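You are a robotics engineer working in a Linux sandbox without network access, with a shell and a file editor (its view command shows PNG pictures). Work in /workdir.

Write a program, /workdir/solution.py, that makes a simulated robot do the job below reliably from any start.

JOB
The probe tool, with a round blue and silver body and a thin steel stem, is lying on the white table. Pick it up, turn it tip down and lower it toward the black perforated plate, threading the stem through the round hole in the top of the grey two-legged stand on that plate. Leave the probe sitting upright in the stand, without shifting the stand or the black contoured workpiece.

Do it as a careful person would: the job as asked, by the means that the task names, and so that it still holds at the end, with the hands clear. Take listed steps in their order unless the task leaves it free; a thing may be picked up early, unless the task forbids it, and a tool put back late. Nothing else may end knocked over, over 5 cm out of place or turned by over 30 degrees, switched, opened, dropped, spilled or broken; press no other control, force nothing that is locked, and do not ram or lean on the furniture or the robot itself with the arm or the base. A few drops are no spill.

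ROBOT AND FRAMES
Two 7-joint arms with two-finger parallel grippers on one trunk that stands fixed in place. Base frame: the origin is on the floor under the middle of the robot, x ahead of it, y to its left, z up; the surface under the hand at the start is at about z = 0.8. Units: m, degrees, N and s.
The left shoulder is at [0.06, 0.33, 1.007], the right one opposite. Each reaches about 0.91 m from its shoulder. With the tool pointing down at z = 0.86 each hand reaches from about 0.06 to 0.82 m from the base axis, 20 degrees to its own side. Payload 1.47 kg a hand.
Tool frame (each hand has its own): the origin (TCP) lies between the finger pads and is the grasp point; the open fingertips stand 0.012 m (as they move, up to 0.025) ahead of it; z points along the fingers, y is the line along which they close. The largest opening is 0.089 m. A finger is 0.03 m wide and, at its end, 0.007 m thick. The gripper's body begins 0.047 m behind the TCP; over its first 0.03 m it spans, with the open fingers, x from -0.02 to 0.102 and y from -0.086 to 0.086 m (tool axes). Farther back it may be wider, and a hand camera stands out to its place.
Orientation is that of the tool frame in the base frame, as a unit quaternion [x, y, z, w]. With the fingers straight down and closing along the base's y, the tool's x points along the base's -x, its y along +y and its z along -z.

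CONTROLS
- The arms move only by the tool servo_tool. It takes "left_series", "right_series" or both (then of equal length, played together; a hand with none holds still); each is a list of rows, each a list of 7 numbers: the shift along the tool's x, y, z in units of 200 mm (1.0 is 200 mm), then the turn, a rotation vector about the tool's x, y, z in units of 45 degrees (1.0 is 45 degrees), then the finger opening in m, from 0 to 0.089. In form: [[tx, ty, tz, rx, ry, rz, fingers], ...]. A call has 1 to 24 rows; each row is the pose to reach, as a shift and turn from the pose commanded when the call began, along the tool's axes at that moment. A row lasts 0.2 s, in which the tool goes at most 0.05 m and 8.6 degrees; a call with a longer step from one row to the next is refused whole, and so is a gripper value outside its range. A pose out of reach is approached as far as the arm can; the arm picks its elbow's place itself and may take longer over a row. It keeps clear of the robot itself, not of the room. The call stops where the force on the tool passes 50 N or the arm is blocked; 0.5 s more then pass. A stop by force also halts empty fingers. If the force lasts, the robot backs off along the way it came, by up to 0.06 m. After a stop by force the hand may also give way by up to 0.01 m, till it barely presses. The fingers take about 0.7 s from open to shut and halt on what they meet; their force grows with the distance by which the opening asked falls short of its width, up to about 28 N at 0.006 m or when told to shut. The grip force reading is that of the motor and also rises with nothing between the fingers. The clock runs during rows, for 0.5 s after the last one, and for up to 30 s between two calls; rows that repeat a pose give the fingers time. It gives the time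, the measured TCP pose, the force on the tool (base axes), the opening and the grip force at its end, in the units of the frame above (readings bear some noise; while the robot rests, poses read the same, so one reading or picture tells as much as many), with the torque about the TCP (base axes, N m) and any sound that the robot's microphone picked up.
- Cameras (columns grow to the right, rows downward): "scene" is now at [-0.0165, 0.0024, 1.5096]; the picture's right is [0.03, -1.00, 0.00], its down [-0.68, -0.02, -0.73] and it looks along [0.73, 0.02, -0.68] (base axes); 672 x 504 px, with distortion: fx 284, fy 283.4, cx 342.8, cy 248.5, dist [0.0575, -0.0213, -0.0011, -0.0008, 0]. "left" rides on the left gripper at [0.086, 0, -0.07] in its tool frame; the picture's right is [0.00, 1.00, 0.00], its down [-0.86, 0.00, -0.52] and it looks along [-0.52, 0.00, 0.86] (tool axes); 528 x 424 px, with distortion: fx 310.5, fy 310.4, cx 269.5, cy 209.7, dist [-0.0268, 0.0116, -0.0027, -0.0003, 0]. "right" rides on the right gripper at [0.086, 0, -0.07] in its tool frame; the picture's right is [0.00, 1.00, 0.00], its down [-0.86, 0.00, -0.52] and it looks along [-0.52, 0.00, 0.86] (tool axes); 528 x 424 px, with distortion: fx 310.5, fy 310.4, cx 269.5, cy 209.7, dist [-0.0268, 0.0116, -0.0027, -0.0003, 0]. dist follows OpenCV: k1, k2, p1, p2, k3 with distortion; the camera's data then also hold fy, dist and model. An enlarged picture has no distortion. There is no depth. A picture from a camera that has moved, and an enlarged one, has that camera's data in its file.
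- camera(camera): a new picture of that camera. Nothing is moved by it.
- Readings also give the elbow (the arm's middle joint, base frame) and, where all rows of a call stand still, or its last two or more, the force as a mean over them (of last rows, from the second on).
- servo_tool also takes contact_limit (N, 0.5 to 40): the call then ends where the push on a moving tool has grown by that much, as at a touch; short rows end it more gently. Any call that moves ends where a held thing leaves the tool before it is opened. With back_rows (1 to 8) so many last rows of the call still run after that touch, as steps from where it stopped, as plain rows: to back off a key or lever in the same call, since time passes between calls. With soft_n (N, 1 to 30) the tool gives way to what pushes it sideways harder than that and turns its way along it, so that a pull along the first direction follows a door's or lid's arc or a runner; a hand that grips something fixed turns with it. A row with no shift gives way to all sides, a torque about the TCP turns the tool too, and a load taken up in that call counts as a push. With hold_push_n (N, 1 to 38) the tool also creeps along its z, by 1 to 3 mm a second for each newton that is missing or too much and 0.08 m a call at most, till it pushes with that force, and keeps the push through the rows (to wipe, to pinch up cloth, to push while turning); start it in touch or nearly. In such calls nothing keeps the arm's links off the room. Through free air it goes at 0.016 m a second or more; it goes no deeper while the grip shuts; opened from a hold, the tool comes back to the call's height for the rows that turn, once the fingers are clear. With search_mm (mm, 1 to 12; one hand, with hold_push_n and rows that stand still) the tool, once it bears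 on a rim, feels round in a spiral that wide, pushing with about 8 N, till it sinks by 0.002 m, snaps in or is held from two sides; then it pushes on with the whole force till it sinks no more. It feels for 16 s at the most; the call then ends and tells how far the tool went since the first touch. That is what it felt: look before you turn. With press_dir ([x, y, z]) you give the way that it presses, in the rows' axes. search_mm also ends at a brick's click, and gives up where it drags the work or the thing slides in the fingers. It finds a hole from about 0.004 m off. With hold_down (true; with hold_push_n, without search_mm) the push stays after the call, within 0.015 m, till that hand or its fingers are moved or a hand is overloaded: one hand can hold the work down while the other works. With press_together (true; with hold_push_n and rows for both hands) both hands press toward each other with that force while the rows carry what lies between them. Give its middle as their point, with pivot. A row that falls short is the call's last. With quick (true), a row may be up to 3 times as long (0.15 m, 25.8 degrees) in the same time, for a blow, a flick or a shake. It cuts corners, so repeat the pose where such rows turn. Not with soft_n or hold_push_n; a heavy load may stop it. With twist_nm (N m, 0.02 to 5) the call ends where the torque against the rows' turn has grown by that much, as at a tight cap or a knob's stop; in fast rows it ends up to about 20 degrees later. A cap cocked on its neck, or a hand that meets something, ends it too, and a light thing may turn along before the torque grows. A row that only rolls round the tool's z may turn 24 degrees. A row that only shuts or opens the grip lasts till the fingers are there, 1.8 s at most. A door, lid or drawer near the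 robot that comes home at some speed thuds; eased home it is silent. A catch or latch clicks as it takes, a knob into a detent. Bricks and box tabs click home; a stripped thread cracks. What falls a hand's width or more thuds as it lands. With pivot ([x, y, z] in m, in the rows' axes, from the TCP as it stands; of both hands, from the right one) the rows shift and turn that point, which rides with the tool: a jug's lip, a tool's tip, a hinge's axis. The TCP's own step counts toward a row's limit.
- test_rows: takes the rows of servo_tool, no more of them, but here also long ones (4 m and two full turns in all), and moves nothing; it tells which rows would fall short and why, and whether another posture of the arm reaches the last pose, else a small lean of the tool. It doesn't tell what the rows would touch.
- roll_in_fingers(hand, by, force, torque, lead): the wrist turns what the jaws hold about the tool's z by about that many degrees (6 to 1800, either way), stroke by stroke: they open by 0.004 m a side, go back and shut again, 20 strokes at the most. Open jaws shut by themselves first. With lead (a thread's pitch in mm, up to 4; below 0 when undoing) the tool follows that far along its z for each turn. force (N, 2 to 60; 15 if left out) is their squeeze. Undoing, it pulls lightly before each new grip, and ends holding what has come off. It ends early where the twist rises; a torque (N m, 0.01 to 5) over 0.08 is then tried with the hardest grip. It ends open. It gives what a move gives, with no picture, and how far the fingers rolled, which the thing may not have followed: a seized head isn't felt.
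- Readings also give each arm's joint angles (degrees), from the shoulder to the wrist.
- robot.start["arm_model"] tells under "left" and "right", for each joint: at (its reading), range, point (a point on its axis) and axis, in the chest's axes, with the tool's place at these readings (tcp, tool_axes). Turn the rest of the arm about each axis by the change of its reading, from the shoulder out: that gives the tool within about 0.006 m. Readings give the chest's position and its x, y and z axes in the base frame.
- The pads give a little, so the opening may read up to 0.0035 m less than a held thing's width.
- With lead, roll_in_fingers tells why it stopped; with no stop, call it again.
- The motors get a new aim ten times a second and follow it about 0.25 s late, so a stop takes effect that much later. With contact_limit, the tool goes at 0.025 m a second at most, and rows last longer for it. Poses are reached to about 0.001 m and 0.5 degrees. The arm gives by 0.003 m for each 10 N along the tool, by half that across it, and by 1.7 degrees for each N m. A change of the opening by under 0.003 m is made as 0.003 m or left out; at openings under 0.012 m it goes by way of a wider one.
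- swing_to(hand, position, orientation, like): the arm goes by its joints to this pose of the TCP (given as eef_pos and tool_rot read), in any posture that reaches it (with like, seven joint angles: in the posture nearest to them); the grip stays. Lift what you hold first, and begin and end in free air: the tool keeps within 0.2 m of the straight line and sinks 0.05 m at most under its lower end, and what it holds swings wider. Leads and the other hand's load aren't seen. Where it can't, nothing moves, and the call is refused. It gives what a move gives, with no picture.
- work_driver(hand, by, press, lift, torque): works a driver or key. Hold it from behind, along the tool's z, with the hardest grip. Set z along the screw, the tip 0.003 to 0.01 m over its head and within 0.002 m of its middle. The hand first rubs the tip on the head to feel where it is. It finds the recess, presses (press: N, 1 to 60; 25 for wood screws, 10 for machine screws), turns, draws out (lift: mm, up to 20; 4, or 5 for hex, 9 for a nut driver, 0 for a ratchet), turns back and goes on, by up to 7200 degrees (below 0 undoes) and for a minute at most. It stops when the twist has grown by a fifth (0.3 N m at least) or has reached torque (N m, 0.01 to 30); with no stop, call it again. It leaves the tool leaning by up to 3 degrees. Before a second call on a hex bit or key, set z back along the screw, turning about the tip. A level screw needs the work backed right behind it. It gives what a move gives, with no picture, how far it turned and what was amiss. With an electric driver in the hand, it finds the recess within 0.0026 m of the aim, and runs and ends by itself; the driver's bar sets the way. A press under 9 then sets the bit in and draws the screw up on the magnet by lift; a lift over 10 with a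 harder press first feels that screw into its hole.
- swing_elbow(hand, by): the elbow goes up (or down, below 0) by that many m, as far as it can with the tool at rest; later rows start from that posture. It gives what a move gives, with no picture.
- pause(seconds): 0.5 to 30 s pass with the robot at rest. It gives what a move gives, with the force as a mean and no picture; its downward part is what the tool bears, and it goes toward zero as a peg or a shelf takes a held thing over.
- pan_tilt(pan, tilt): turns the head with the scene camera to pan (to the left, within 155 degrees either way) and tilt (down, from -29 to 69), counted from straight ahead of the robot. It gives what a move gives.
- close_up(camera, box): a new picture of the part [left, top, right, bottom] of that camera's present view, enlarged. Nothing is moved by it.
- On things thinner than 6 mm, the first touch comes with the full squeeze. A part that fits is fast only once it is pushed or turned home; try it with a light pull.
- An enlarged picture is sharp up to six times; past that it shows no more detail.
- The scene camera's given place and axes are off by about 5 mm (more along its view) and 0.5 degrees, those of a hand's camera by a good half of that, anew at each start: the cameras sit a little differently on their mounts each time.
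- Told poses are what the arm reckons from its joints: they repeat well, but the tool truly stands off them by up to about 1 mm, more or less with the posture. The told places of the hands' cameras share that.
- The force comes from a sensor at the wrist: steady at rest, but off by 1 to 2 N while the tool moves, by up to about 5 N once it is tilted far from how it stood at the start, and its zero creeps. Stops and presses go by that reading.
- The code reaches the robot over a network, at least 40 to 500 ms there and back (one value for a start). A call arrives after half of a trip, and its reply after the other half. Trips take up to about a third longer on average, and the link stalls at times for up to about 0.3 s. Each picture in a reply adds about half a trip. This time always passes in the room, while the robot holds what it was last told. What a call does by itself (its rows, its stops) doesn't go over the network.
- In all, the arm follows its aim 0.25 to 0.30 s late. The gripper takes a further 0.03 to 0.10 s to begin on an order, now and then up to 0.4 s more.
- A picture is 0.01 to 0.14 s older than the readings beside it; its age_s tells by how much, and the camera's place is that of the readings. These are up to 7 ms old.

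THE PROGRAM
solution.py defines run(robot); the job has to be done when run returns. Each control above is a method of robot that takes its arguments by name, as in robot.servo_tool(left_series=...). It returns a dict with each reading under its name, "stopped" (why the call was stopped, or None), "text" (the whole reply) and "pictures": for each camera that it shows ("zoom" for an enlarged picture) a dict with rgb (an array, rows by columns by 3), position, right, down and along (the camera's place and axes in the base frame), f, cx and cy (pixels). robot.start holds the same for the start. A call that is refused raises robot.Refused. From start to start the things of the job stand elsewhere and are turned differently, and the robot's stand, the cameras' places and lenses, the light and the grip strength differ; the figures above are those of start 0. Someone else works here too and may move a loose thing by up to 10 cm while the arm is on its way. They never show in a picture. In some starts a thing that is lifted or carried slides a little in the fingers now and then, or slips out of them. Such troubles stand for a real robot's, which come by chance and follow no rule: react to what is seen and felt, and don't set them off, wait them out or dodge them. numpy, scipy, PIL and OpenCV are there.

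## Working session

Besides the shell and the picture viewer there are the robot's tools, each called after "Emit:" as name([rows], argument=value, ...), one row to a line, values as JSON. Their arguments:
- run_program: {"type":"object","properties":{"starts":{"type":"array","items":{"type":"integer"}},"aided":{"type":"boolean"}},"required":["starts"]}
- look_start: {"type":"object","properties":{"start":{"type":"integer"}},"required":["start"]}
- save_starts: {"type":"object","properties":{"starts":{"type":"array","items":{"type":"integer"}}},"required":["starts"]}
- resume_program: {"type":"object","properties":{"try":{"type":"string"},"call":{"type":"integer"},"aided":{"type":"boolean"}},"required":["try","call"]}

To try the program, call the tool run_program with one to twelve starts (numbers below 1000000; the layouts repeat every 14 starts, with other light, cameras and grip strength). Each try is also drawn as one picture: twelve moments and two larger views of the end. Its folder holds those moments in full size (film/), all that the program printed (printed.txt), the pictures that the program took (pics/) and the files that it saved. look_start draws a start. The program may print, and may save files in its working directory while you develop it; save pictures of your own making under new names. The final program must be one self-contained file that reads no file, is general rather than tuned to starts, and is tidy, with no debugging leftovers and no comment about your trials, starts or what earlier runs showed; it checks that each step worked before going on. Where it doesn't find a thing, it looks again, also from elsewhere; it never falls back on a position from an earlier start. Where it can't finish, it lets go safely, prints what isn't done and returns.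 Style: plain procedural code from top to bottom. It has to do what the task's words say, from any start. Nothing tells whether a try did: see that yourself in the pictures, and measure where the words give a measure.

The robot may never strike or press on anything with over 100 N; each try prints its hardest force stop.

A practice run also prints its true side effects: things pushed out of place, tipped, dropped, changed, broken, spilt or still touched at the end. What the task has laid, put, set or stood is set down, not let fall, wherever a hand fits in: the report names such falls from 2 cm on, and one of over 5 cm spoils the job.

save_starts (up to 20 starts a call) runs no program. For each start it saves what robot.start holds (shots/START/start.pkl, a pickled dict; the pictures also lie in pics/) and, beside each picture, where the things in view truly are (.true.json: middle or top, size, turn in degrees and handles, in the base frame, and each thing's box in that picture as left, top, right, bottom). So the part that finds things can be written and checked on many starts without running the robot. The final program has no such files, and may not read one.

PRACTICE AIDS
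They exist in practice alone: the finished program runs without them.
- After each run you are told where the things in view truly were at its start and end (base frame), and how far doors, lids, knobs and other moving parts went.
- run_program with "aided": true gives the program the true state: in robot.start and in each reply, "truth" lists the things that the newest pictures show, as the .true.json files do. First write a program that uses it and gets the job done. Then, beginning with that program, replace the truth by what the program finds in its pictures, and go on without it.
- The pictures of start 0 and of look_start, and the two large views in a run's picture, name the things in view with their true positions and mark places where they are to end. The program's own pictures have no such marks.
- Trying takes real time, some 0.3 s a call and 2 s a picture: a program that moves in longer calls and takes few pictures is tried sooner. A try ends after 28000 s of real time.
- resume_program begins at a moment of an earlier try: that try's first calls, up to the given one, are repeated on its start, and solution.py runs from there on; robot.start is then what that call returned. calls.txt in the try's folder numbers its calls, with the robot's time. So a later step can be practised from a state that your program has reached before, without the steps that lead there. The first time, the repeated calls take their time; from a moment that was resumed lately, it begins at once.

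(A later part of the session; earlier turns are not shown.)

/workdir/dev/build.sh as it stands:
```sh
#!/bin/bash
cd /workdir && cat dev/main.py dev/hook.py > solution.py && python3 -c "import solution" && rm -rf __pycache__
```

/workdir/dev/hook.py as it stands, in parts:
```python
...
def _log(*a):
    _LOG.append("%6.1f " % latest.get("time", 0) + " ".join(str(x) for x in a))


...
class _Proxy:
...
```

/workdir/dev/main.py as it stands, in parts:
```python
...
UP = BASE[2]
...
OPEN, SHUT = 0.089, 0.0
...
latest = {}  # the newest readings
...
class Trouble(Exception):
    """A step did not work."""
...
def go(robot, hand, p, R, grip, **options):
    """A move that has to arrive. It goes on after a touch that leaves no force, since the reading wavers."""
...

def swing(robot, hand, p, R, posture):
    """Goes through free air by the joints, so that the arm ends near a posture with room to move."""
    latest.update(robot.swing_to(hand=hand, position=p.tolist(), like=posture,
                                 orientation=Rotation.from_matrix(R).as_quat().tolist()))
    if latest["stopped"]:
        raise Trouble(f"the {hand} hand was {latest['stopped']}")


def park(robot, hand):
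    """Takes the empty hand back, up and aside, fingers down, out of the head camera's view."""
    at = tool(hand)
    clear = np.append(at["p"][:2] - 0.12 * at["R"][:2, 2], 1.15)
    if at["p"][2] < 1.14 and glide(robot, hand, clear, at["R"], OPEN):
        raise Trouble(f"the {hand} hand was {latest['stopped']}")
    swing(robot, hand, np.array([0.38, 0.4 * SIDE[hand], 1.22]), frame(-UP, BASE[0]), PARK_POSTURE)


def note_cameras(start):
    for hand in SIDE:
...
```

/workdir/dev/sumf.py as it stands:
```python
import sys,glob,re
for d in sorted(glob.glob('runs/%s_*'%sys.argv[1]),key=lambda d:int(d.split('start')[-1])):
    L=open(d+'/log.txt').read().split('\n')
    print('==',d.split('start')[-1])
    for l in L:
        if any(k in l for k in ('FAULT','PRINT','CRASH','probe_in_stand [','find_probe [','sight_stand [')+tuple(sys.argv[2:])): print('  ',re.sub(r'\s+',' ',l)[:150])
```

Emit:
run_program(starts=[140,141,142,143,144,145,146,147,148,149,150,151])

```text
start 140: the program ran to its end; ended at 116 s after 65 calls; force stops 0; side effects: none; picture: runs/024_start140/film.png
truly, at the start (base frame, m): probe tool middle [0.391, -0.1, 0.832], turned -90.0 degrees; probe stand middle [0.813, 0.042, 0.898], turned -148.0 degrees; black contour workpiece middle [0.87, 0.22, 0.836], turned -89.0 degrees; probe power button middle [0.466, -0.1, 0.865], slid to -0.0 (shut 0.0, open 0.002); probe roller middle [0.305, -0.1, 0.832], turned to -0.0 degrees (shut 0.0, open 360.0)
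truly, at the end (base frame, m): probe tool middle [0.814, 0.043, 0.931], turned -122.0 degrees; probe stand middle [0.813, 0.042, 0.898], turned -147.0 degrees; black contour workpiece middle [0.87, 0.22, 0.836], turned -89.0 degrees
truly, parts that move: probe power button slides from 0 (shut) to 2 (open) mm: -0 at the start, -0 to -0 on the way, -0 at the end; probe roller turns from 0 (shut) to 360 (open) degrees: -0 at the start, -0.2 to -0 on the way, -0.2 at the end
Done: the probe sits upright in the stand.

start 141: the program ran to its end; ended at 91 s after 58 calls; force stops 0; side effects: none; picture: runs/024_start141/film.png
truly, at the start (base frame, m): probe tool middle [0.392, 0.0, 0.832], turned -90.0 degrees; probe stand middle [0.878, 0.148, 0.898], turned 24.0 degrees; black contour workpiece middle [0.87, 0.32, 0.836], turned -89.0 degrees; probe power button middle [0.466, 0.0, 0.865], slid to -0.0 (shut 0.0, open 0.002); probe roller middle [0.305, 0.0, 0.832], turned to -0.0 degrees (shut 0.0, open 360.0)
truly, at the end (base frame, m): probe tool middle [0.877, 0.148, 0.931], turned -114.0 degrees; probe stand middle [0.878, 0.148, 0.898], turned 24.0 degrees; black contour workpiece middle [0.87, 0.32, 0.836], turned -89.0 degrees
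truly, parts that move: probe power button slides from 0 (shut) to 2 (open) mm: -0 at the start, -0 to -0 on the way, -0 at the end; probe roller turns from 0 (shut) to 360 (open) degrees: -0 at the start, -0.2 to -0 on the way, -0.2 at the end
Done: the probe sits upright in the stand.

start 142: the program ran to its end; ended at 94 s after 58 calls; force stops 0; side effects: none; picture: runs/024_start142/film.png
truly, at the start (base frame, m): probe tool middle [0.391, -0.05, 0.832], turned -90.0 degrees; probe stand middle [0.804, 0.081, 0.898], turned 36.0 degrees; black contour workpiece middle [0.87, 0.27, 0.836], turned -89.0 degrees; probe power button middle [0.466, -0.05, 0.865], slid to -0.0 (shut 0.0, open 0.002); probe roller middle [0.305, -0.05, 0.832], turned to -0.0 degrees (shut 0.0, open 360.0)
truly, at the end (base frame, m): probe tool middle [0.804, 0.081, 0.931], turned -120.0 degrees; probe stand middle [0.804, 0.081, 0.898], turned 36.0 degrees; black contour workpiece middle [0.87, 0.27, 0.836], turned -89.0 degrees
truly, parts that move: probe power button slides from 0 (shut) to 2 (open) mm: -0 at the start, -0 to -0 on the way, -0 at the end; probe roller turns from 0 (shut) to 360 (open) degrees: -0 at the start, -0.3 to -0 on the way, -0.2 at the end
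Done: the probe sits upright in the stand.

start 143: the program ran to its end; ended at 98 s after 58 calls; force stops 0; side effects: none; picture: runs/024_start143/film.png
truly, at the start (base frame, m): probe tool middle [0.391, -0.05, 0.832], turned -90.0 degrees; probe stand middle [0.852, 0.086, 0.898], turned 78.0 degrees; black contour workpiece middle [0.87, 0.27, 0.836], turned -89.0 degrees; probe roller middle [0.305, -0.05, 0.832], turned to -0.0 degrees (shut 0.0, open 360.0); probe power button middle [0.466, -0.05, 0.865], slid to -0.0 (shut 0.0, open 0.002)
truly, at the end (base frame, m): probe tool middle [0.851, 0.086, 0.931], turned -119.0 degrees; probe stand middle [0.852, 0.086, 0.898], turned 78.0 degrees; black contour workpiece middle [0.87, 0.27, 0.836], turned -89.0 degrees
truly, parts that move: probe roller turns from 0 (shut) to 360 (open) degrees: -0 at the start, -0.5 to 0.3 on the way, -0.5 at the end; probe power button slides from 0 (shut) to 2 (open) mm: -0 at the start, -0 to -0 on the way, -0 at the end
Done: the probe sits upright in the stand.

start 144: the program ran to its end; ended at 91 s after 58 calls; force stops 0; side effects: none; picture: runs/024_start144/film.png
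truly, at the start (base frame, m): probe tool middle [0.391, -0.05, 0.832], turned -90.0 degrees; probe stand middle [0.805, 0.072, 0.898], turned -108.0 degrees; black contour workpiece middle [0.87, 0.27, 0.836], turned -89.0 degrees; probe power button middle [0.466, -0.05, 0.865], slid to -0.0 (shut 0.0, open 0.002); probe roller middle [0.305, -0.05, 0.832], turned to -0.0 degrees (shut 0.0, open 360.0)
truly, at the end (base frame, m): probe tool middle [0.805, 0.072, 0.931], turned -121.0 degrees; probe stand middle [0.805, 0.072, 0.898], turned -108.0 degrees; black contour workpiece middle [0.87, 0.27, 0.836], turned -89.0 degrees
truly, parts that move: probe power button slides from 0 (shut) to 2 (open) mm: -0 at the start, -0 to -0 on the way, -0 at the end; probe roller turns from 0 (shut) to 360 (open) degrees: -0 at the start, -0.4 to -0 on the way, -0.4 at the end
Done: the probe sits upright in the stand.

start 145: the program ran to its end; ended at 107 s after 58 calls; force stops 0; side effects: none; picture: runs/024_start145/film.png
truly, at the start (base frame, m): probe tool middle [0.392, -0.05, 0.832], turned -90.0 degrees; probe stand middle [0.847, 0.084, 0.898], turned 12.0 degrees; black contour workpiece middle [0.87, 0.27, 0.836], turned -89.0 degrees; probe power button middle [0.466, -0.05, 0.865], slid to -0.0 (shut 0.0, open 0.002); probe roller middle [0.305, -0.05, 0.832], turned to -0.0 degrees (shut 0.0, open 360.0)
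truly, at the end (base frame, m): probe tool middle [0.846, 0.084, 0.931], turned -119.0 degrees; probe stand middle [0.847, 0.084, 0.898], turned 12.0 degrees; black contour workpiece middle [0.87, 0.27, 0.836], turned -89.0 degrees
truly, parts that move: probe power button slides from 0 (shut) to 2 (open) mm: -0 at the start, -0 to -0 on the way, -0 at the end; probe roller turns from 0 (shut) to 360 (open) degrees: -0 at the start, -0.1 to -0 on the way, -0 at the end
Done: the probe sits upright in the stand.

start 146: the program ran to its end; ended at 99 s after 57 calls; force stops 0; side effects: none; picture: runs/024_start146/film.png
truly, at the start (base frame, m): probe tool middle [0.391, -0.05, 0.832], turned -90.0 degrees; probe stand middle [0.908, 0.09, 0.898], turned -151.0 degrees; black contour workpiece middle [0.87, 0.27, 0.836], turned -89.0 degrees; probe power button middle [0.466, -0.05, 0.865], slid to -0.0 (shut 0.0, open 0.002); probe roller middle [0.305, -0.05, 0.832], turned to -0.0 degrees (shut 0.0, open 360.0)
truly, at the end (base frame, m): probe tool middle [0.907, 0.09, 0.931], turned -118.0 degrees; probe stand middle [0.908, 0.09, 0.898], turned -151.0 degrees; black contour workpiece middle [0.87, 0.27, 0.836], turned -89.0 degrees
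truly, parts that move: probe power button slides from 0 (shut) to 2 (open) mm: -0 at the start, -0 to -0 on the way, -0 at the end; probe roller turns from 0 (shut) to 360 (open) degrees: -0 at the start, -0 to 0.2 on the way, 0.2 at the end
Done: the probe sits upright in the stand.

start 147: the program ran to its end; ended at 104 s after 57 calls; force stops 0; side effects: none; picture: runs/024_start147/film.png
truly, at the start (base frame, m): probe tool middle [0.391, -0.05, 0.832], turned -90.0 degrees; probe stand middle [0.892, 0.083, 0.898], turned -62.0 degrees; black contour workpiece middle [0.87, 0.27, 0.836], turned -89.0 degrees; probe power button middle [0.466, -0.05, 0.865], slid to -0.0 (shut 0.0, open 0.002); probe roller middle [0.305, -0.05, 0.832], turned to -0.0 degrees (shut 0.0, open 360.0)
truly, at the end (base frame, m): probe tool middle [0.892, 0.083, 0.931], turned -118.0 degrees; probe stand middle [0.892, 0.083, 0.898], turned -62.0 degrees; black contour workpiece middle [0.87, 0.27, 0.836], turned -89.0 degrees
truly, parts that move: probe power button slides from 0 (shut) to 2 (open) mm: -0 at the start, -0 to -0 on the way, -0 at the end; probe roller turns from 0 (shut) to 360 (open) degrees: -0 at the start, -0.4 to -0 on the way, -0.4 at the end
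Done: the probe sits upright in the stand.

start 148: the program ran to its end; ended at 129 s after 104 calls; force stops 0; side effects: none; picture: runs/024_start148/film.png
truly, at the start (base frame, m): probe tool middle [0.392, 0.0, 0.832], turned -90.0 degrees; probe stand middle [0.883, 0.134, 0.898], turned 28.0 degrees; black contour workpiece middle [0.87, 0.32, 0.836], turned -89.0 degrees; probe power button middle [0.466, 0.0, 0.865], slid to -0.0 (shut 0.0, open 0.002); probe roller middle [0.305, 0.0, 0.832], turned to -0.0 degrees (shut 0.0, open 360.0)
truly, at the end (base frame, m): probe tool middle [0.883, 0.134, 0.931], turned -116.0 degrees; probe stand middle [0.883, 0.134, 0.898], turned 28.0 degrees; black contour workpiece middle [0.87, 0.32, 0.836], turned -89.0 degrees
truly, parts that move: probe power button slides from 0 (shut) to 2 (open) mm: -0 at the start, -0 to -0 on the way, -0 at the end; probe roller turns from 0 (shut) to 360 (open) degrees: -0 at the start, -0.1 to -0 on the way, -0.1 at the end
Trouble: it found no way there; nothing moved
Trouble: the probe is not seen lying on the table
Trouble: the probe is not seen lying on the table
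Trouble: the probe is not seen lying on the table
Not done: the probe is not seen sitting upright in the stand.

start 149: the program ran to its end; ended at 91 s after 58 calls; force stops 0; side effects: none; picture: runs/024_start149/film.png
truly, at the start (base frame, m): probe tool middle [0.391, -0.05, 0.832], turned -90.0 degrees; probe stand middle [0.846, 0.074, 0.898], turned 158.0 degrees; black contour workpiece middle [0.87, 0.27, 0.836], turned -89.0 degrees; probe power button middle [0.466, -0.05, 0.865], slid to -0.0 (shut 0.0, open 0.002); probe roller middle [0.305, -0.05, 0.832], turned to -0.0 degrees (shut 0.0, open 360.0)
truly, at the end (base frame, m): probe tool middle [0.846, 0.074, 0.931], turned -119.0 degrees; probe stand middle [0.846, 0.074, 0.898], turned 158.0 degrees; black contour workpiece middle [0.87, 0.27, 0.836], turned -89.0 degrees
truly, parts that move: probe power button slides from 0 (shut) to 2 (open) mm: -0 at the start, -0 to -0 on the way, -0 at the end; probe roller turns from 0 (shut) to 360 (open) degrees: -0 at the start, -0.2 to -0 on the way, -0.2 at the end
Done: the probe sits upright in the stand.

start 150: the program ran to its end; ended at 107 s after 58 calls; force stops 0; side effects: none; picture: runs/024_start150/film.png
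truly, at the start (base frame, m): probe tool middle [0.391, -0.05, 0.832], turned -90.0 degrees; probe stand middle [0.882, 0.09, 0.898], turned -42.0 degrees; black contour workpiece middle [0.87, 0.27, 0.836], turned -89.0 degrees; probe power button middle [0.466, -0.05, 0.865], slid to -0.0 (shut 0.0, open 0.002); probe roller middle [0.305, -0.05, 0.832], turned to -0.0 degrees (shut 0.0, open 360.0)
truly, at the end (base frame, m): probe tool middle [0.882, 0.09, 0.931], turned -119.0 degrees; probe stand middle [0.882, 0.09, 0.898], turned -42.0 degrees; black contour workpiece middle [0.87, 0.27, 0.836], turned -89.0 degrees
truly, parts that move: probe power button slides from 0 (shut) to 2 (open) mm: -0 at the start, -0 to -0 on the way, -0 at the end; probe roller turns from 0 (shut) to 360 (open) degrees: -0 at the start, -0.2 to -0 on the way, -0.2 at the end
Done: the probe sits upright in the stand.

start 151: the program ran to its end; ended at 99 s after 58 calls; force stops 0; side effects: none; picture: runs/024_start151/film.png
truly, at the start (base frame, m): probe tool middle [0.392, 0.0, 0.832], turned -90.0 degrees; probe stand middle [0.816, 0.138, 0.898], turned -134.0 degrees; black contour workpiece middle [0.87, 0.32, 0.836], turned -89.0 degrees; probe power button middle [0.466, 0.0, 0.865], slid to -0.0 (shut 0.0, open 0.002); probe roller middle [0.305, 0.0, 0.832], turned to -0.0 degrees (shut 0.0, open 360.0)
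truly, at the end (base frame, m): probe tool middle [0.816, 0.138, 0.931], turned -116.0 degrees; probe stand middle [0.816, 0.138, 0.898], turned -134.0 degrees; black contour workpiece middle [0.87, 0.32, 0.836], turned -89.0 degrees
truly, parts that move: probe power button slides from 0 (shut) to 2 (open) mm: -0 at the start, -0 to -0 on the way, -0 at the end; probe roller turns from 0 (shut) to 360 (open) degrees: -0 at the start, -0.3 to 0.2 on the way, 0.2 at the end
Done: the probe sits upright in the stand.
```

```bash
cd /workdir; sed -n 46,64p runs/024_start148/calls.txt | paste -s | tr -s '\t' ';'; grep -l "no way" runs/*/log.txt runs/*/printed.txt
```

```text
46 75.6 s servo_tool;47 77.1 s servo_tool;48 77.2 s close_up;49 77.5 s close_up;50 80.7 s servo_tool;51 82.9 s servo_tool;52 84.8 s servo_tool;53 89.0 s swing_to;54 90.8 s servo_tool;55 94.1 s swing_to;56 95.2 s pan_tilt;57 95.4 s camera;58 95.6 s close_up;59 98.6 s pan_tilt;60 98.8 s camera;61 99.0 s close_up;62 100.6 s pan_tilt;63 100.7 s camera;64 100.9 s close_up
runs/019_start32/log.txt
runs/020_start32/printed.txt
runs/024_start148/printed.txt
```

View /workdir/runs/024_start148/film.png

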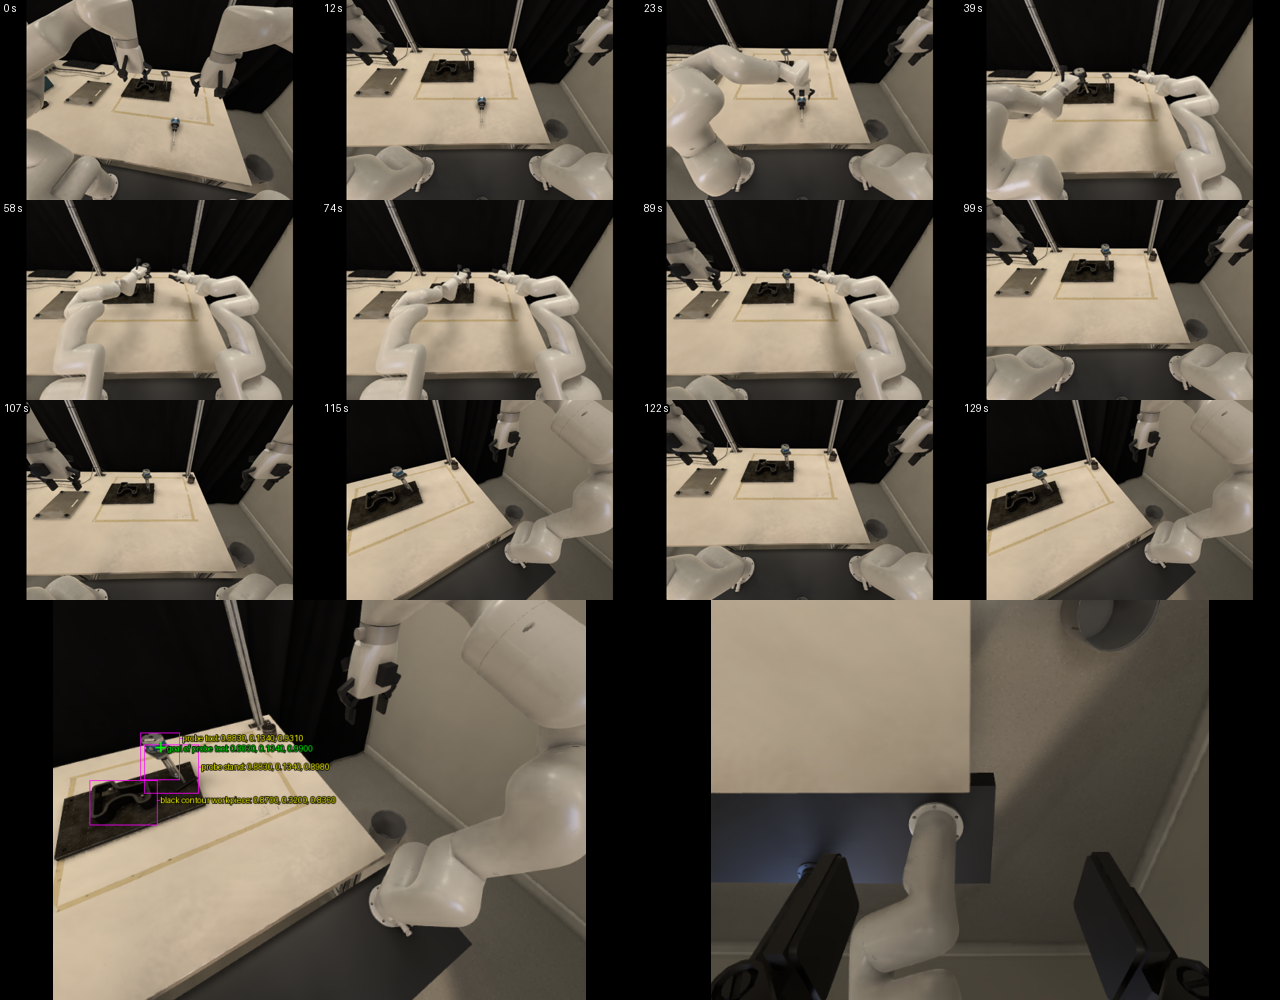

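```bash
cd /workdir; python3 - <<'E'
s=open('dev/main.py').read()
a=s.index('def swing('); b=s.index('def park(')
s=s[:a]+'''def swing(robot, hand, p, R, posture):
    """Moves the empty hand through free air by the joints, so that the arm ends near a roomy posture.

    Where no such way is found, to that pose or to one a little higher, the hand goes straight there.
    """
    for rise in (0.0, 0.005, 0.015, 0.03):
        try:
            latest.update(robot.swing_to(hand=hand, position=(p + rise * UP).tolist(), like=posture,
                                         orientation=Rotation.from_matrix(R).as_quat().tolist()))
        except robot.Refused:
            continue
        if latest["stopped"]:
            raise Trouble(f"the {hand} hand was {latest['stopped']}")
        return
    go(robot, hand, p, R, OPEN)


'''+s[b:]
open('dev/main.py','w').write(s)
E
bash dev/build.sh; cat >> solution.py <<'E'


_n = [0]
def _refuse(self, **k):
    _n[0] += 1
    mode = int(round(abs(self.start["left_eef_pos"][0]) * 1e4)) % 2
    if _n[0] == 1:
        _log("FAULT", "always" if mode else "three of four")
    if mode or _n[0] % 4:
        return self.r.swing_to(hand=k["hand"], position=[3.0, 0, 1], orientation=k["orientation"])
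    return self.r.swing_to(**k)
_Proxy.swing_to = _refuse
E
```

```text
(no output)
```

Emit:
run_program(starts=[28,29,36,40,41,33], aided=true)

```text
start 28: the program ran to its end; ended at 122 s after 76 calls; force stops 0; side effects: none; picture: runs/025_start28/film.png
truly, at the start (base frame, m): probe tool middle [0.391, -0.1, 0.832], turned -90.0 degrees; probe stand middle [0.813, 0.042, 0.898], turned -148.0 degrees; black contour workpiece middle [0.87, 0.22, 0.836], turned -89.0 degrees; probe power button middle [0.466, -0.1, 0.865], slid to -0.0 (shut 0.0, open 0.002); probe roller middle [0.305, -0.1, 0.832], turned to -0.0 degrees (shut 0.0, open 360.0)
truly, at the end (base frame, m): probe tool middle [0.813, 0.043, 0.931], turned -123.0 degrees; probe stand middle [0.813, 0.042, 0.898], turned -148.0 degrees; black contour workpiece middle [0.87, 0.22, 0.836], turned -89.0 degrees
truly, parts that move: probe power button slides from 0 (shut) to 2 (open) mm: -0 at the start, -0 to -0 on the way, -0 at the end; probe roller turns from 0 (shut) to 360 (open) degrees: -0 at the start, -0.1 to -0 on the way, -0 at the end

start 29: the program ran to its end; ended at 104 s after 76 calls; force stops 0; side effects: none; picture: runs/025_start29/film.png
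truly, at the start (base frame, m): probe tool middle [0.392, 0.0, 0.832], turned -90.0 degrees; probe stand middle [0.878, 0.148, 0.898], turned 24.0 degrees; black contour workpiece middle [0.87, 0.32, 0.836], turned -89.0 degrees; probe power button middle [0.466, 0.0, 0.865], slid to -0.0 (shut 0.0, open 0.002); probe roller middle [0.305, 0.0, 0.832], turned to -0.0 degrees (shut 0.0, open 360.0)
truly, at the end (base frame, m): probe tool middle [0.878, 0.148, 0.931], turned -114.0 degrees; probe stand middle [0.878, 0.148, 0.898], turned 24.0 degrees; black contour workpiece middle [0.87, 0.32, 0.836], turned -89.0 degrees
truly, parts that move: probe power button slides from 0 (shut) to 2 (open) mm: -0 at the start, -0 to -0 on the way, -0 at the end; probe roller turns from 0 (shut) to 360 (open) degrees: -0 at the start, -0 to 0.4 on the way, 0.3 at the end

start 36: the program ran to its end; ended at 94 s after 76 calls; force stops 0; side effects: none; picture: runs/025_start36/film.png
truly, at the start (base frame, m): probe tool middle [0.392, 0.0, 0.832], turned -90.0 degrees; probe stand middle [0.883, 0.134, 0.898], turned 28.0 degrees; black contour workpiece middle [0.87, 0.32, 0.836], turned -89.0 degrees; probe power button middle [0.466, 0.0, 0.865], slid to -0.0 (shut 0.0, open 0.002); probe roller middle [0.305, 0.0, 0.832], turned to -0.0 degrees (shut 0.0, open 360.0)
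truly, at the end (base frame, m): probe tool middle [0.883, 0.134, 0.931], turned -116.0 degrees; probe stand middle [0.883, 0.134, 0.898], turned 28.0 degrees; black contour workpiece middle [0.87, 0.32, 0.836], turned -89.0 degrees
truly, parts that move: probe power button slides from 0 (shut) to 2 (open) mm: -0 at the start, -0 to -0 on the way, -0 at the end; probe roller turns from 0 (shut) to 360 (open) degrees: -0 at the start, -0 to -0 on the way, 0 at the end

start 40: the program ran to its end; ended at 111 s after 76 calls; force stops 0; side effects: none; picture: runs/025_start40/film.png
truly, at the start (base frame, m): probe tool middle [0.391, -0.05, 0.832], turned -90.0 degrees; probe stand middle [0.912, 0.083, 0.898], turned -174.0 degrees; black contour workpiece middle [0.87, 0.27, 0.836], turned -89.0 degrees
truly, at the end (base frame, m): probe tool middle [0.911, 0.084, 0.931], turned -119.0 degrees; probe stand middle [0.912, 0.083, 0.898], turned -174.0 degrees; black contour workpiece middle [0.87, 0.27, 0.836], turned -89.0 degrees
truly, parts that move: probe power button slides from 0 (shut) to 2 (open) mm: -0 at the start, -0 to -0 on the way, -0 at the end; probe roller turns from 0 (shut) to 360 (open) degrees: -0 at the start, -0.2 to -0 on the way, -0.2 at the end

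start 41: the program ran to its end; ended at 109 s after 76 calls; force stops 0; side effects: none; picture: runs/025_start41/film.png
truly, at the start (base frame, m): probe tool middle [0.391, -0.05, 0.832], turned -90.0 degrees; probe stand middle [0.904, 0.091, 0.898], turned -167.0 degrees; black contour workpiece middle [0.87, 0.27, 0.836], turned -89.0 degrees; probe power button middle [0.466, -0.05, 0.865], slid to -0.0 (shut 0.0, open 0.002); probe roller middle [0.305, -0.05, 0.832], turned to -0.0 degrees (shut 0.0, open 360.0)
truly, at the end (base frame, m): probe tool middle [0.904, 0.091, 0.931], turned -118.0 degrees; probe stand middle [0.904, 0.091, 0.898], turned -167.0 degrees; black contour workpiece middle [0.87, 0.27, 0.836], turned -89.0 degrees
truly, parts that move: probe power button slides from 0 (shut) to 2 (open) mm: -0 at the start, -0 to -0 on the way, -0 at the end; probe roller turns from 0 (shut) to 360 (open) degrees: -0 at the start, -0.2 to -0 on the way, -0.2 at the end

start 33: the program ran to its end; ended at 106 s after 84 calls; force stops 0; side effects: none; picture: runs/025_start33/film.png
truly, at the start (base frame, m): probe tool middle [0.392, -0.05, 0.832], turned -90.0 degrees; probe stand middle [0.847, 0.084, 0.898], turned 12.0 degrees; black contour workpiece middle [0.87, 0.27, 0.836], turned -89.0 degrees; probe power button middle [0.466, -0.05, 0.865], slid to -0.0 (shut 0.0, open 0.002); probe roller middle [0.305, -0.05, 0.832], turned to -0.0 degrees (shut 0.0, open 360.0)
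truly, at the end (base frame, m): probe tool middle [0.846, 0.085, 0.931], turned -119.0 degrees; probe stand middle [0.847, 0.084, 0.898], turned 12.0 degrees; black contour workpiece middle [0.87, 0.27, 0.836], turned -89.0 degrees
truly, parts that move: probe power button slides from 0 (shut) to 2 (open) mm: -0 at the start, -0 to -0 on the way, -0 at the end; probe roller turns from 0 (shut) to 360 (open) degrees: -0 at the start, -0 to 0.2 on the way, 0.2 at the end
```

```bash
cd /workdir; python3 dev/sumf.py 025 | grep -v "find_probe\|sight_stand\|probe_in_stand" | cut -c1-130 | paste -s | sed 's/==/\n==/g' | tr -s ' \t' ' '
```

```text
== 28 0.0 FAULT three of four 111.5 PRINT Done: the probe sits upright in the stand. 
== 29 0.0 FAULT three of four 96.0 PRINT Done: the probe sits upright in the stand. 
== 33 0.0 FAULT always 98.4 PRINT Done: the probe sits upright in the stand. 
== 36 0.0 FAULT three of four 87.4 PRINT Done: the probe sits upright in the stand. 
== 40 0.0 FAULT three of four 101.7 PRINT Done: the probe sits upright in the stand. 
== 41 0.0 FAULT three of four 100.1 PRINT Done: the probe sits upright in the stand.
```

```bash
cd /workdir; cp dev/main.py solution.py; python3 -c "import solution"; rm -rf __pycache__; grep -c "pickle\|truth\|FAULT\|_Proxy" solution.py; awk 'length>120' solution.py; md5sum solution.py
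```

```text
0
c317a4592e59fc1728e500a69ca38b6a  solution.py
```

Emit:
run_program(starts=[280,281,282,283,284,285,286,287,288,289,290,291])

```text
start 280: the program ran to its end; ended at 95 s after 58 calls; force stops 0; side effects: none; picture: runs/026_start280/film.png
truly, at the start (base frame, m): probe tool middle [0.391, -0.1, 0.832], turned -90.0 degrees; probe stand middle [0.813, 0.042, 0.898], turned -148.0 degrees; black contour workpiece middle [0.87, 0.22, 0.836], turned -89.0 degrees; probe power button middle [0.466, -0.1, 0.865], slid to -0.0 (shut 0.0, open 0.002); probe roller middle [0.305, -0.1, 0.832], turned to -0.0 degrees (shut 0.0, open 360.0)
truly, at the end (base frame, m): probe tool middle [0.812, 0.042, 0.931], turned -123.0 degrees; probe stand middle [0.813, 0.042, 0.898], turned -148.0 degrees; black contour workpiece middle [0.87, 0.22, 0.836], turned -89.0 degrees
truly, parts that move: probe power button slides from 0 (shut) to 2 (open) mm: -0 at the start, -0 to -0 on the way, -0 at the end; probe roller turns from 0 (shut) to 360 (open) degrees: -0 at the start, -0 to -0 on the way, -0 at the end
Done: the probe sits upright in the stand.

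start 281: the program ran to its end; ended at 91 s after 57 calls; force stops 0; side effects: none; picture: runs/026_start281/film.png
truly, at the start (base frame, m): probe tool middle [0.392, 0.0, 0.832], turned -90.0 degrees; probe stand middle [0.878, 0.148, 0.898], turned 24.0 degrees; black contour workpiece middle [0.87, 0.32, 0.836], turned -89.0 degrees; probe power button middle [0.466, 0.0, 0.865], slid to -0.0 (shut 0.0, open 0.002); probe roller middle [0.305, 0.0, 0.832], turned to -0.0 degrees (shut 0.0, open 360.0)
truly, at the end (base frame, m): probe tool middle [0.878, 0.148, 0.931], turned -115.0 degrees; probe stand middle [0.878, 0.148, 0.898], turned 24.0 degrees; black contour workpiece middle [0.87, 0.32, 0.836], turned -89.0 degrees
truly, parts that move: probe power button slides from 0 (shut) to 2 (open) mm: -0 at the start, -0 to -0 on the way, -0 at the end; probe roller turns from 0 (shut) to 360 (open) degrees: -0 at the start, -0.3 to -0 on the way, -0.3 at the end
Done: the probe sits upright in the stand.

start 282: the program ran to its end; ended at 95 s after 58 calls; force stops 0; side effects: none; picture: runs/026_start282/film.png
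truly, at the start (base frame, m): probe tool middle [0.392, -0.05, 0.832], turned -90.0 degrees; probe stand middle [0.804, 0.081, 0.898], turned 36.0 degrees; black contour workpiece middle [0.87, 0.27, 0.836], turned -89.0 degrees; probe power button middle [0.466, -0.05, 0.865], slid to -0.0 (shut 0.0, open 0.002); probe roller middle [0.305, -0.05, 0.832], turned to -0.0 degrees (shut 0.0, open 360.0)
truly, at the end (base frame, m): probe tool middle [0.803, 0.081, 0.931], turned -121.0 degrees; probe stand middle [0.804, 0.081, 0.898], turned 36.0 degrees; black contour workpiece middle [0.87, 0.27, 0.836], turned -89.0 degrees
truly, parts that move: probe power button slides from 0 (shut) to 2 (open) mm: -0 at the start, -0 to -0 on the way, -0 at the end; probe roller turns from 0 (shut) to 360 (open) degrees: -0 at the start, -0 to 0.3 on the way, 0.3 at the end
Done: the probe sits upright in the stand.

start 283: the program ran to its end; ended at 105 s after 57 calls; force stops 0; side effects: none; picture: runs/026_start283/film.png
truly, at the start (base frame, m): probe tool middle [0.391, -0.05, 0.832], turned -90.0 degrees; probe stand middle [0.852, 0.086, 0.898], turned 78.0 degrees; black contour workpiece middle [0.87, 0.27, 0.836], turned -89.0 degrees; probe power button middle [0.466, -0.05, 0.865], slid to -0.0 (shut 0.0, open 0.002); probe roller middle [0.305, -0.05, 0.832], turned to -0.0 degrees (shut 0.0, open 360.0)
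truly, at the end (base frame, m): probe tool middle [0.852, 0.086, 0.931], turned -119.0 degrees; probe stand middle [0.852, 0.086, 0.898], turned 78.0 degrees; black contour workpiece middle [0.87, 0.27, 0.836], turned -89.0 degrees
truly, parts that move: probe power button slides from 0 (shut) to 2 (open) mm: -0 at the start, -0 to -0 on the way, -0 at the end; probe roller turns from 0 (shut) to 360 (open) degrees: -0 at the start, -0 to 0.1 on the way, 0.1 at the end
Done: the probe sits upright in the stand.

start 284: the program ran to its end; ended at 93 s after 58 calls; force stops 0; side effects: none; picture: runs/026_start284/film.png
truly, at the start (base frame, m): probe tool middle [0.391, -0.05, 0.832], turned -90.0 degrees; probe stand middle [0.805, 0.072, 0.898], turned -108.0 degrees; black contour workpiece middle [0.87, 0.27, 0.836], turned -89.0 degrees; probe power button middle [0.466, -0.05, 0.865], slid to -0.0 (shut 0.0, open 0.002); probe roller middle [0.305, -0.05, 0.832], turned to -0.0 degrees (shut 0.0, open 360.0)
truly, at the end (base frame, m): probe tool middle [0.805, 0.073, 0.931], turned -121.0 degrees; probe stand middle [0.805, 0.072, 0.898], turned -108.0 degrees; black contour workpiece middle [0.87, 0.27, 0.836], turned -89.0 degrees
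truly, parts that move: probe power button slides from 0 (shut) to 2 (open) mm: -0 at the start, -0 to -0 on the way, -0 at the end; probe roller turns from 0 (shut) to 360 (open) degrees: -0 at the start, -0.2 to -0 on the way, -0.2 at the end
Done: the probe sits upright in the stand.

start 285: the program ran to its end; ended at 113 s after 58 calls; force stops 0; side effects: none; picture: runs/026_start285/film.png
truly, at the start (base frame, m): probe tool middle [0.391, -0.05, 0.832], turned -90.0 degrees; probe stand middle [0.847, 0.084, 0.898], turned 12.0 degrees; black contour workpiece middle [0.87, 0.27, 0.836], turned -89.0 degrees; probe power button middle [0.466, -0.05, 0.865], slid to -0.0 (shut 0.0, open 0.002); probe roller middle [0.305, -0.05, 0.832], turned to -0.0 degrees (shut 0.0, open 360.0)
truly, at the end (base frame, m): probe tool middle [0.846, 0.084, 0.931], turned -119.0 degrees; probe stand middle [0.847, 0.084, 0.898], turned 12.0 degrees; black contour workpiece middle [0.87, 0.27, 0.836], turned -89.0 degrees
truly, parts that move: probe power button slides from 0 (shut) to 2 (open) mm: -0 at the start, -0 to -0 on the way, -0 at the end; probe roller turns from 0 (shut) to 360 (open) degrees: -0 at the start, -0 to 0.1 on the way, 0.1 at the end
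Done: the probe sits upright in the stand.

start 286: the program ran to its end; ended at 106 s after 58 calls; force stops 0; side effects: none; picture: runs/026_start286/film.png
truly, at the start (base frame, m): probe tool middle [0.391, -0.05, 0.832], turned -90.0 degrees; probe stand middle [0.908, 0.09, 0.898], turned -151.0 degrees; black contour workpiece middle [0.87, 0.27, 0.836], turned -89.0 degrees; probe power button middle [0.466, -0.05, 0.865], slid to -0.0 (shut 0.0, open 0.002); probe roller middle [0.305, -0.05, 0.832], turned to -0.0 degrees (shut 0.0, open 360.0)
truly, at the end (base frame, m): probe tool middle [0.907, 0.09, 0.931], turned -117.0 degrees; probe stand middle [0.908, 0.09, 0.898], turned -151.0 degrees; black contour workpiece middle [0.87, 0.27, 0.836], turned -89.0 degrees
truly, parts that move: probe power button slides from 0 (shut) to 2 (open) mm: -0 at the start, -0 to -0 on the way, -0 at the end; probe roller turns from 0 (shut) to 360 (open) degrees: -0 at the start, -0 to 0.2 on the way, 0.1 at the end
Done: the probe sits upright in the stand.

start 287: the program ran to its end; ended at 95 s after 58 calls; force stops 0; side effects: none; picture: runs/026_start287/film.png
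truly, at the start (base frame, m): probe tool middle [0.391, -0.05, 0.832], turned -90.0 degrees; probe stand middle [0.892, 0.083, 0.898], turned -62.0 degrees; black contour workpiece middle [0.87, 0.27, 0.836], turned -89.0 degrees; probe power button middle [0.466, -0.05, 0.865], slid to -0.0 (shut 0.0, open 0.002); probe roller middle [0.305, -0.05, 0.832], turned to -0.0 degrees (shut 0.0, open 360.0)
truly, at the end (base frame, m): probe tool middle [0.891, 0.083, 0.931], turned -118.0 degrees; probe stand middle [0.892, 0.083, 0.898], turned -62.0 degrees; black contour workpiece middle [0.87, 0.27, 0.836], turned -89.0 degrees
truly, parts that move: probe power button slides from 0 (shut) to 2 (open) mm: -0 at the start, -0 to -0 on the way, -0 at the end; probe roller turns from 0 (shut) to 360 (open) degrees: -0 at the start, -0.4 to -0 on the way, -0.4 at the end
Done: the probe sits upright in the stand.

start 288: the program ran to its end; ended at 236 s after 159 calls; force stops 0; side effects: none; picture: runs/026_start288/film.png
truly, at the start (base frame, m): probe tool middle [0.392, 0.0, 0.832], turned -90.0 degrees; probe stand middle [0.883, 0.134, 0.898], turned 28.0 degrees; black contour workpiece middle [0.87, 0.32, 0.836], turned -89.0 degrees; probe power button middle [0.466, 0.0, 0.865], slid to -0.0 (shut 0.0, open 0.002); probe roller middle [0.305, 0.0, 0.832], turned to -0.0 degrees (shut 0.0, open 360.0)
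truly, at the end (base frame, m): probe tool middle [0.873, 0.149, 0.967], turned -136.0 degrees; probe stand middle [0.883, 0.135, 0.898], turned 28.0 degrees; black contour workpiece middle [0.87, 0.32, 0.836], turned -89.0 degrees
truly, parts that move: probe power button slides from 0 (shut) to 2 (open) mm: -0 at the start, -0 to -0 on the way, -0 at the end; probe roller turns from 0 (shut) to 360 (open) degrees: -0 at the start, -0.2 to 4 on the way, 4 at the end
Trouble: the probe does not go down into the hole
Trouble: the probe is not seen upright in the stand
Trouble: the probe is not seen lying on the table
Trouble: the probe is not seen lying on the table
Trouble: the probe is not seen lying on the table
Not done: the probe is not seen sitting upright in the stand.

start 289: the program ran to its end; ended at 100 s after 58 calls; force stops 0; side effects: none; picture: runs/026_start289/film.png
truly, at the start (base frame, m): probe tool middle [0.391, -0.05, 0.832], turned -90.0 degrees; probe stand middle [0.846, 0.074, 0.898], turned 158.0 degrees; black contour workpiece middle [0.87, 0.27, 0.836], turned -89.0 degrees; probe power button middle [0.466, -0.05, 0.865], slid to -0.0 (shut 0.0, open 0.002); probe roller middle [0.305, -0.05, 0.832], turned to -0.0 degrees (shut 0.0, open 360.0)
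truly, at the end (base frame, m): probe tool middle [0.845, 0.074, 0.931], turned -120.0 degrees; probe stand middle [0.846, 0.074, 0.898], turned 158.0 degrees; black contour workpiece middle [0.87, 0.27, 0.836], turned -89.0 degrees
truly, parts that move: probe power button slides from 0 (shut) to 2 (open) mm: -0 at the start, -0 to -0 on the way, -0 at the end; probe roller turns from 0 (shut) to 360 (open) degrees: -0 at the start, -0 to 0.1 on the way, 0.1 at the end
Done: the probe sits upright in the stand.

start 290: the program ran to its end; ended at 94 s after 57 calls; force stops 0; side effects: none; picture: runs/026_start290/film.png
truly, at the start (base frame, m): probe tool middle [0.391, -0.05, 0.832], turned -90.0 degrees; probe stand middle [0.882, 0.09, 0.898], turned -42.0 degrees; black contour workpiece middle [0.87, 0.27, 0.836], turned -89.0 degrees; probe power button middle [0.466, -0.05, 0.865], slid to -0.0 (shut 0.0, open 0.002); probe roller middle [0.305, -0.05, 0.832], turned to -0.0 degrees (shut 0.0, open 360.0)
truly, at the end (base frame, m): probe tool middle [0.881, 0.09, 0.931], turned -118.0 degrees; probe stand middle [0.882, 0.09, 0.898], turned -42.0 degrees; black contour workpiece middle [0.87, 0.27, 0.836], turned -89.0 degrees
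truly, parts that move: probe power button slides from 0 (shut) to 2 (open) mm: -0 at the start, -0 to -0 on the way, -0 at the end; probe roller turns from 0 (shut) to 360 (open) degrees: -0 at the start, -0.3 to -0 on the way, -0.3 at the end
Done: the probe sits upright in the stand.

start 291: the program ran to its end; ended at 114 s after 57 calls; force stops 0; side effects: none; picture: runs/026_start291/film.png
truly, at the start (base frame, m): probe tool middle [0.392, 0.0, 0.832], turned -90.0 degrees; probe stand middle [0.816, 0.138, 0.898], turned -134.0 degrees; black contour workpiece middle [0.87, 0.32, 0.836], turned -89.0 degrees; probe power button middle [0.466, 0.0, 0.865], slid to -0.0 (shut 0.0, open 0.002); probe roller middle [0.305, 0.0, 0.832], turned to -0.0 degrees (shut 0.0, open 360.0)
truly, at the end (base frame, m): probe tool middle [0.816, 0.138, 0.931], turned -116.0 degrees; probe stand middle [0.816, 0.138, 0.898], turned -134.0 degrees; black contour workpiece middle [0.87, 0.32, 0.836], turned -89.0 degrees
truly, parts that move: probe power button slides from 0 (shut) to 2 (open) mm: -0 at the start, -0 to -0 on the way, -0 at the end; probe roller turns from 0 (shut) to 360 (open) degrees: -0 at the start, -0.4 to -0 on the way, -0.3 at the end
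Done: the probe sits upright in the stand.
```

```bash
cd /workdir; ls runs/026_start288 runs/026_start288/pics | head -120; cat runs/026_start288/printed.txt; cat runs/026_start288/calls.txt | head -150
```

```text
runs/026_start288:
calls.txt
film
film.png
pics
printed.txt
solution.py

runs/026_start288/pics:
000_left.json
000_left.png
000_right.json
000_right.png
000_scene.json
000_scene.png
005_scene.json
005_scene.png
006_zoom.json
006_zoom.png
008_scene.json
008_scene.png
009_zoom.json
009_zoom.png
010_zoom.json
010_zoom.png
013_zoom.json
013_zoom.png
015_zoom.json
015_zoom.png
025_scene.json
025_scene.png
026_zoom.json
026_zoom.png
029_zoom.json
029_zoom.png
030_zoom.json
030_zoom.png
032_zoom.json
032_zoom.png
033_zoom.json
033_zoom.png
037_zoom.json
037_zoom.png
038_zoom.json
038_zoom.png
044_zoom.json
044_zoom.png
045_zoom.json
045_zoom.png
053_zoom.json
053_zoom.png
054_zoom.json
054_zoom.png
057_zoom.json
057_zoom.png
058_zoom.json
058_zoom.png
063_zoom.json
063_zoom.png
064_zoom.json
064_zoom.png
067_zoom.json
067_zoom.png
068_zoom.json
068_zoom.png
072_zoom.json
072_zoom.png
073_zoom.json
073_zoom.png
075_zoom.json
075_zoom.png
076_zoom.json
076_zoom.png
081_zoom.json
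081_zoom.png
082_zoom.json
082_zoom.png
085_zoom.json
085_zoom.png
086_zoom.json
086_zoom.png
091_zoom.json
091_zoom.png
092_zoom.json
092_zoom.png
094_zoom.json
094_zoom.png
095_zoom.json
095_zoom.png
100_zoom.json
100_zoom.png
101_zoom.json
101_zoom.png
104_zoom.json
104_zoom.png
105_zoom.json
105_zoom.png
110_zoom.json
110_zoom.png
111_zoom.json
111_zoom.png
113_zoom.json
113_zoom.png
114_zoom.json
114_zoom.png
119_zoom.json
119_zoom.png
120_zoom.json
120_zoom.png
129_zoom.json
129_zoom.png
130_zoom.json
130_zoom.png
131_zoom.json
131_zoom.png
132_zoom.json
132_zoom.png
138_scene.json
138_scene.png
139_zoom.json
Trouble: the probe does not go down into the hole
Trouble: the probe is not seen upright in the stand
Trouble: the probe is not seen lying on the table
Trouble: the probe is not seen lying on the table
Trouble: the probe is not seen lying on the table
Not done: the probe is not seen sitting upright in the stand.
1 3.6 s swing_to
2 7.4 s swing_to
3 8.8 s pan_tilt
4 9.2 s camera
5 9.7 s close_up
6 13.0 s pan_tilt
7 13.3 s camera
8 13.8 s close_up
9 14.3 s close_up
10 18.9 s servo_tool
11 19.2 s close_up
12 21.6 s servo_tool
13 21.9 s close_up
14 24.0 s servo_tool
15 27.1 s servo_tool
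16 28.8 s servo_tool
17 30.4 s servo_tool
18 34.3 s servo_tool
19 35.8 s pan_tilt
20 36.1 s camera
21 36.6 s close_up
22 42.5 s swing_to
23 42.8 s close_up
24 43.4 s close_up
25 45.7 s servo_tool
26 46.0 s close_up
27 46.5 s close_up
28 50.3 s servo_tool
29 54.4 s servo_tool
30 54.8 s close_up
31 55.4 s close_up
32 59.9 s servo_tool
33 63.2 s servo_tool
34 66.7 s servo_tool
35 67.1 s close_up
36 67.6 s close_up
37 71.8 s servo_tool
38 73.9 s servo_tool
39 75.6 s servo_tool
40 77.3 s servo_tool
41 79.4 s servo_tool
42 79.7 s close_up
43 80.2 s close_up
44 84.1 s servo_tool
45 84.4 s close_up
46 84.9 s close_up
47 88.3 s servo_tool
48 90.0 s servo_tool
49 91.7 s servo_tool
50 92.1 s close_up
51 92.6 s close_up
52 96.6 s servo_tool
53 96.9 s close_up
54 97.4 s close_up
55 101.2 s servo_tool
56 102.8 s servo_tool
57 103.2 s close_up
58 103.7 s close_up
59 107.2 s servo_tool
60 107.6 s close_up
61 108.1 s close_up
62 111.3 s servo_tool
63 113.0 s servo_tool
64 114.7 s servo_tool
65 115.0 s close_up
66 115.5 s close_up
67 119.5 s servo_tool
68 119.8 s close_up
69 120.3 s close_up
70 123.5 s servo_tool
71 125.2 s servo_tool
72 126.9 s servo_tool
73 127.2 s close_up
74 127.7 s close_up
75 131.5 s servo_tool
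76 131.8 s close_up
77 132.5 s close_up
78 135.9 s servo_tool
79 137.5 s servo_tool
80 139.2 s servo_tool
81 139.6 s close_up
82 140.1 s close_up
83 143.9 s servo_tool
84 144.2 s close_up
85 144.7 s close_up
86 148.1 s servo_tool
87 149.8 s servo_tool
88 151.5 s servo_tool
89 151.8 s close_up
90 152.4 s close_up
91 156.1 s servo_tool
92 156.4 s close_up
93 156.9 s close_up
94 160.3 s servo_tool
95 162.0 s servo_tool
96 163.8 s servo_tool
97 164.2 s close_up
98 164.8 s close_up
99 168.5 s servo_tool
100 170.4 s servo_tool
101 171.7 s servo_tool
102 174.3 s servo_tool
103 176.2 s servo_tool
104 180.4 s swing_to
105 180.8 s close_up
106 181.3 s close_up
107 182.0 s close_up
108 182.5 s close_up
109 184.0 s swing_to
110 185.9 s servo_tool
111 189.5 s swing_to
112 190.8 s pan_tilt
113 191.1 s camera
114 191.6 s close_up
115 194.6 s pan_tilt
116 195.0 s camera
117 195.4 s close_up
118 197.3 s pan_tilt
119 197.6 s camera
120 198.1 s close_up
121 200.3 s pan_tilt
122 200.6 s camera
123 201.1 s close_up
124 201.6 s close_up
125 202.1 s close_up
126 203.4 s swing_to
127 204.5 s swing_to
128 206.1 s pan_tilt
129 206.4 s camera
130 207.0 s close_up
131 210.2 s pan_tilt
132 210.5 s camera
133 211.0 s close_up
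134 212.9 s pan_tilt
135 213.2 s camera
136 213.7 s close_up
137 215.8 s pan_tilt
138 216.2 s camera
139 216.7 s close_up
140 217.2 s close_up
141 217.7 s close_up
142 218.9 s swing_to
143 220.2 s swing_to
144 221.9 s pan_tilt
145 222.2 s camera
146 222.6 s close_up
147 225.9 s pan_tilt
148 226.2 s camera
149 226.8 s close_up
150 228.6 s pan_tilt
```

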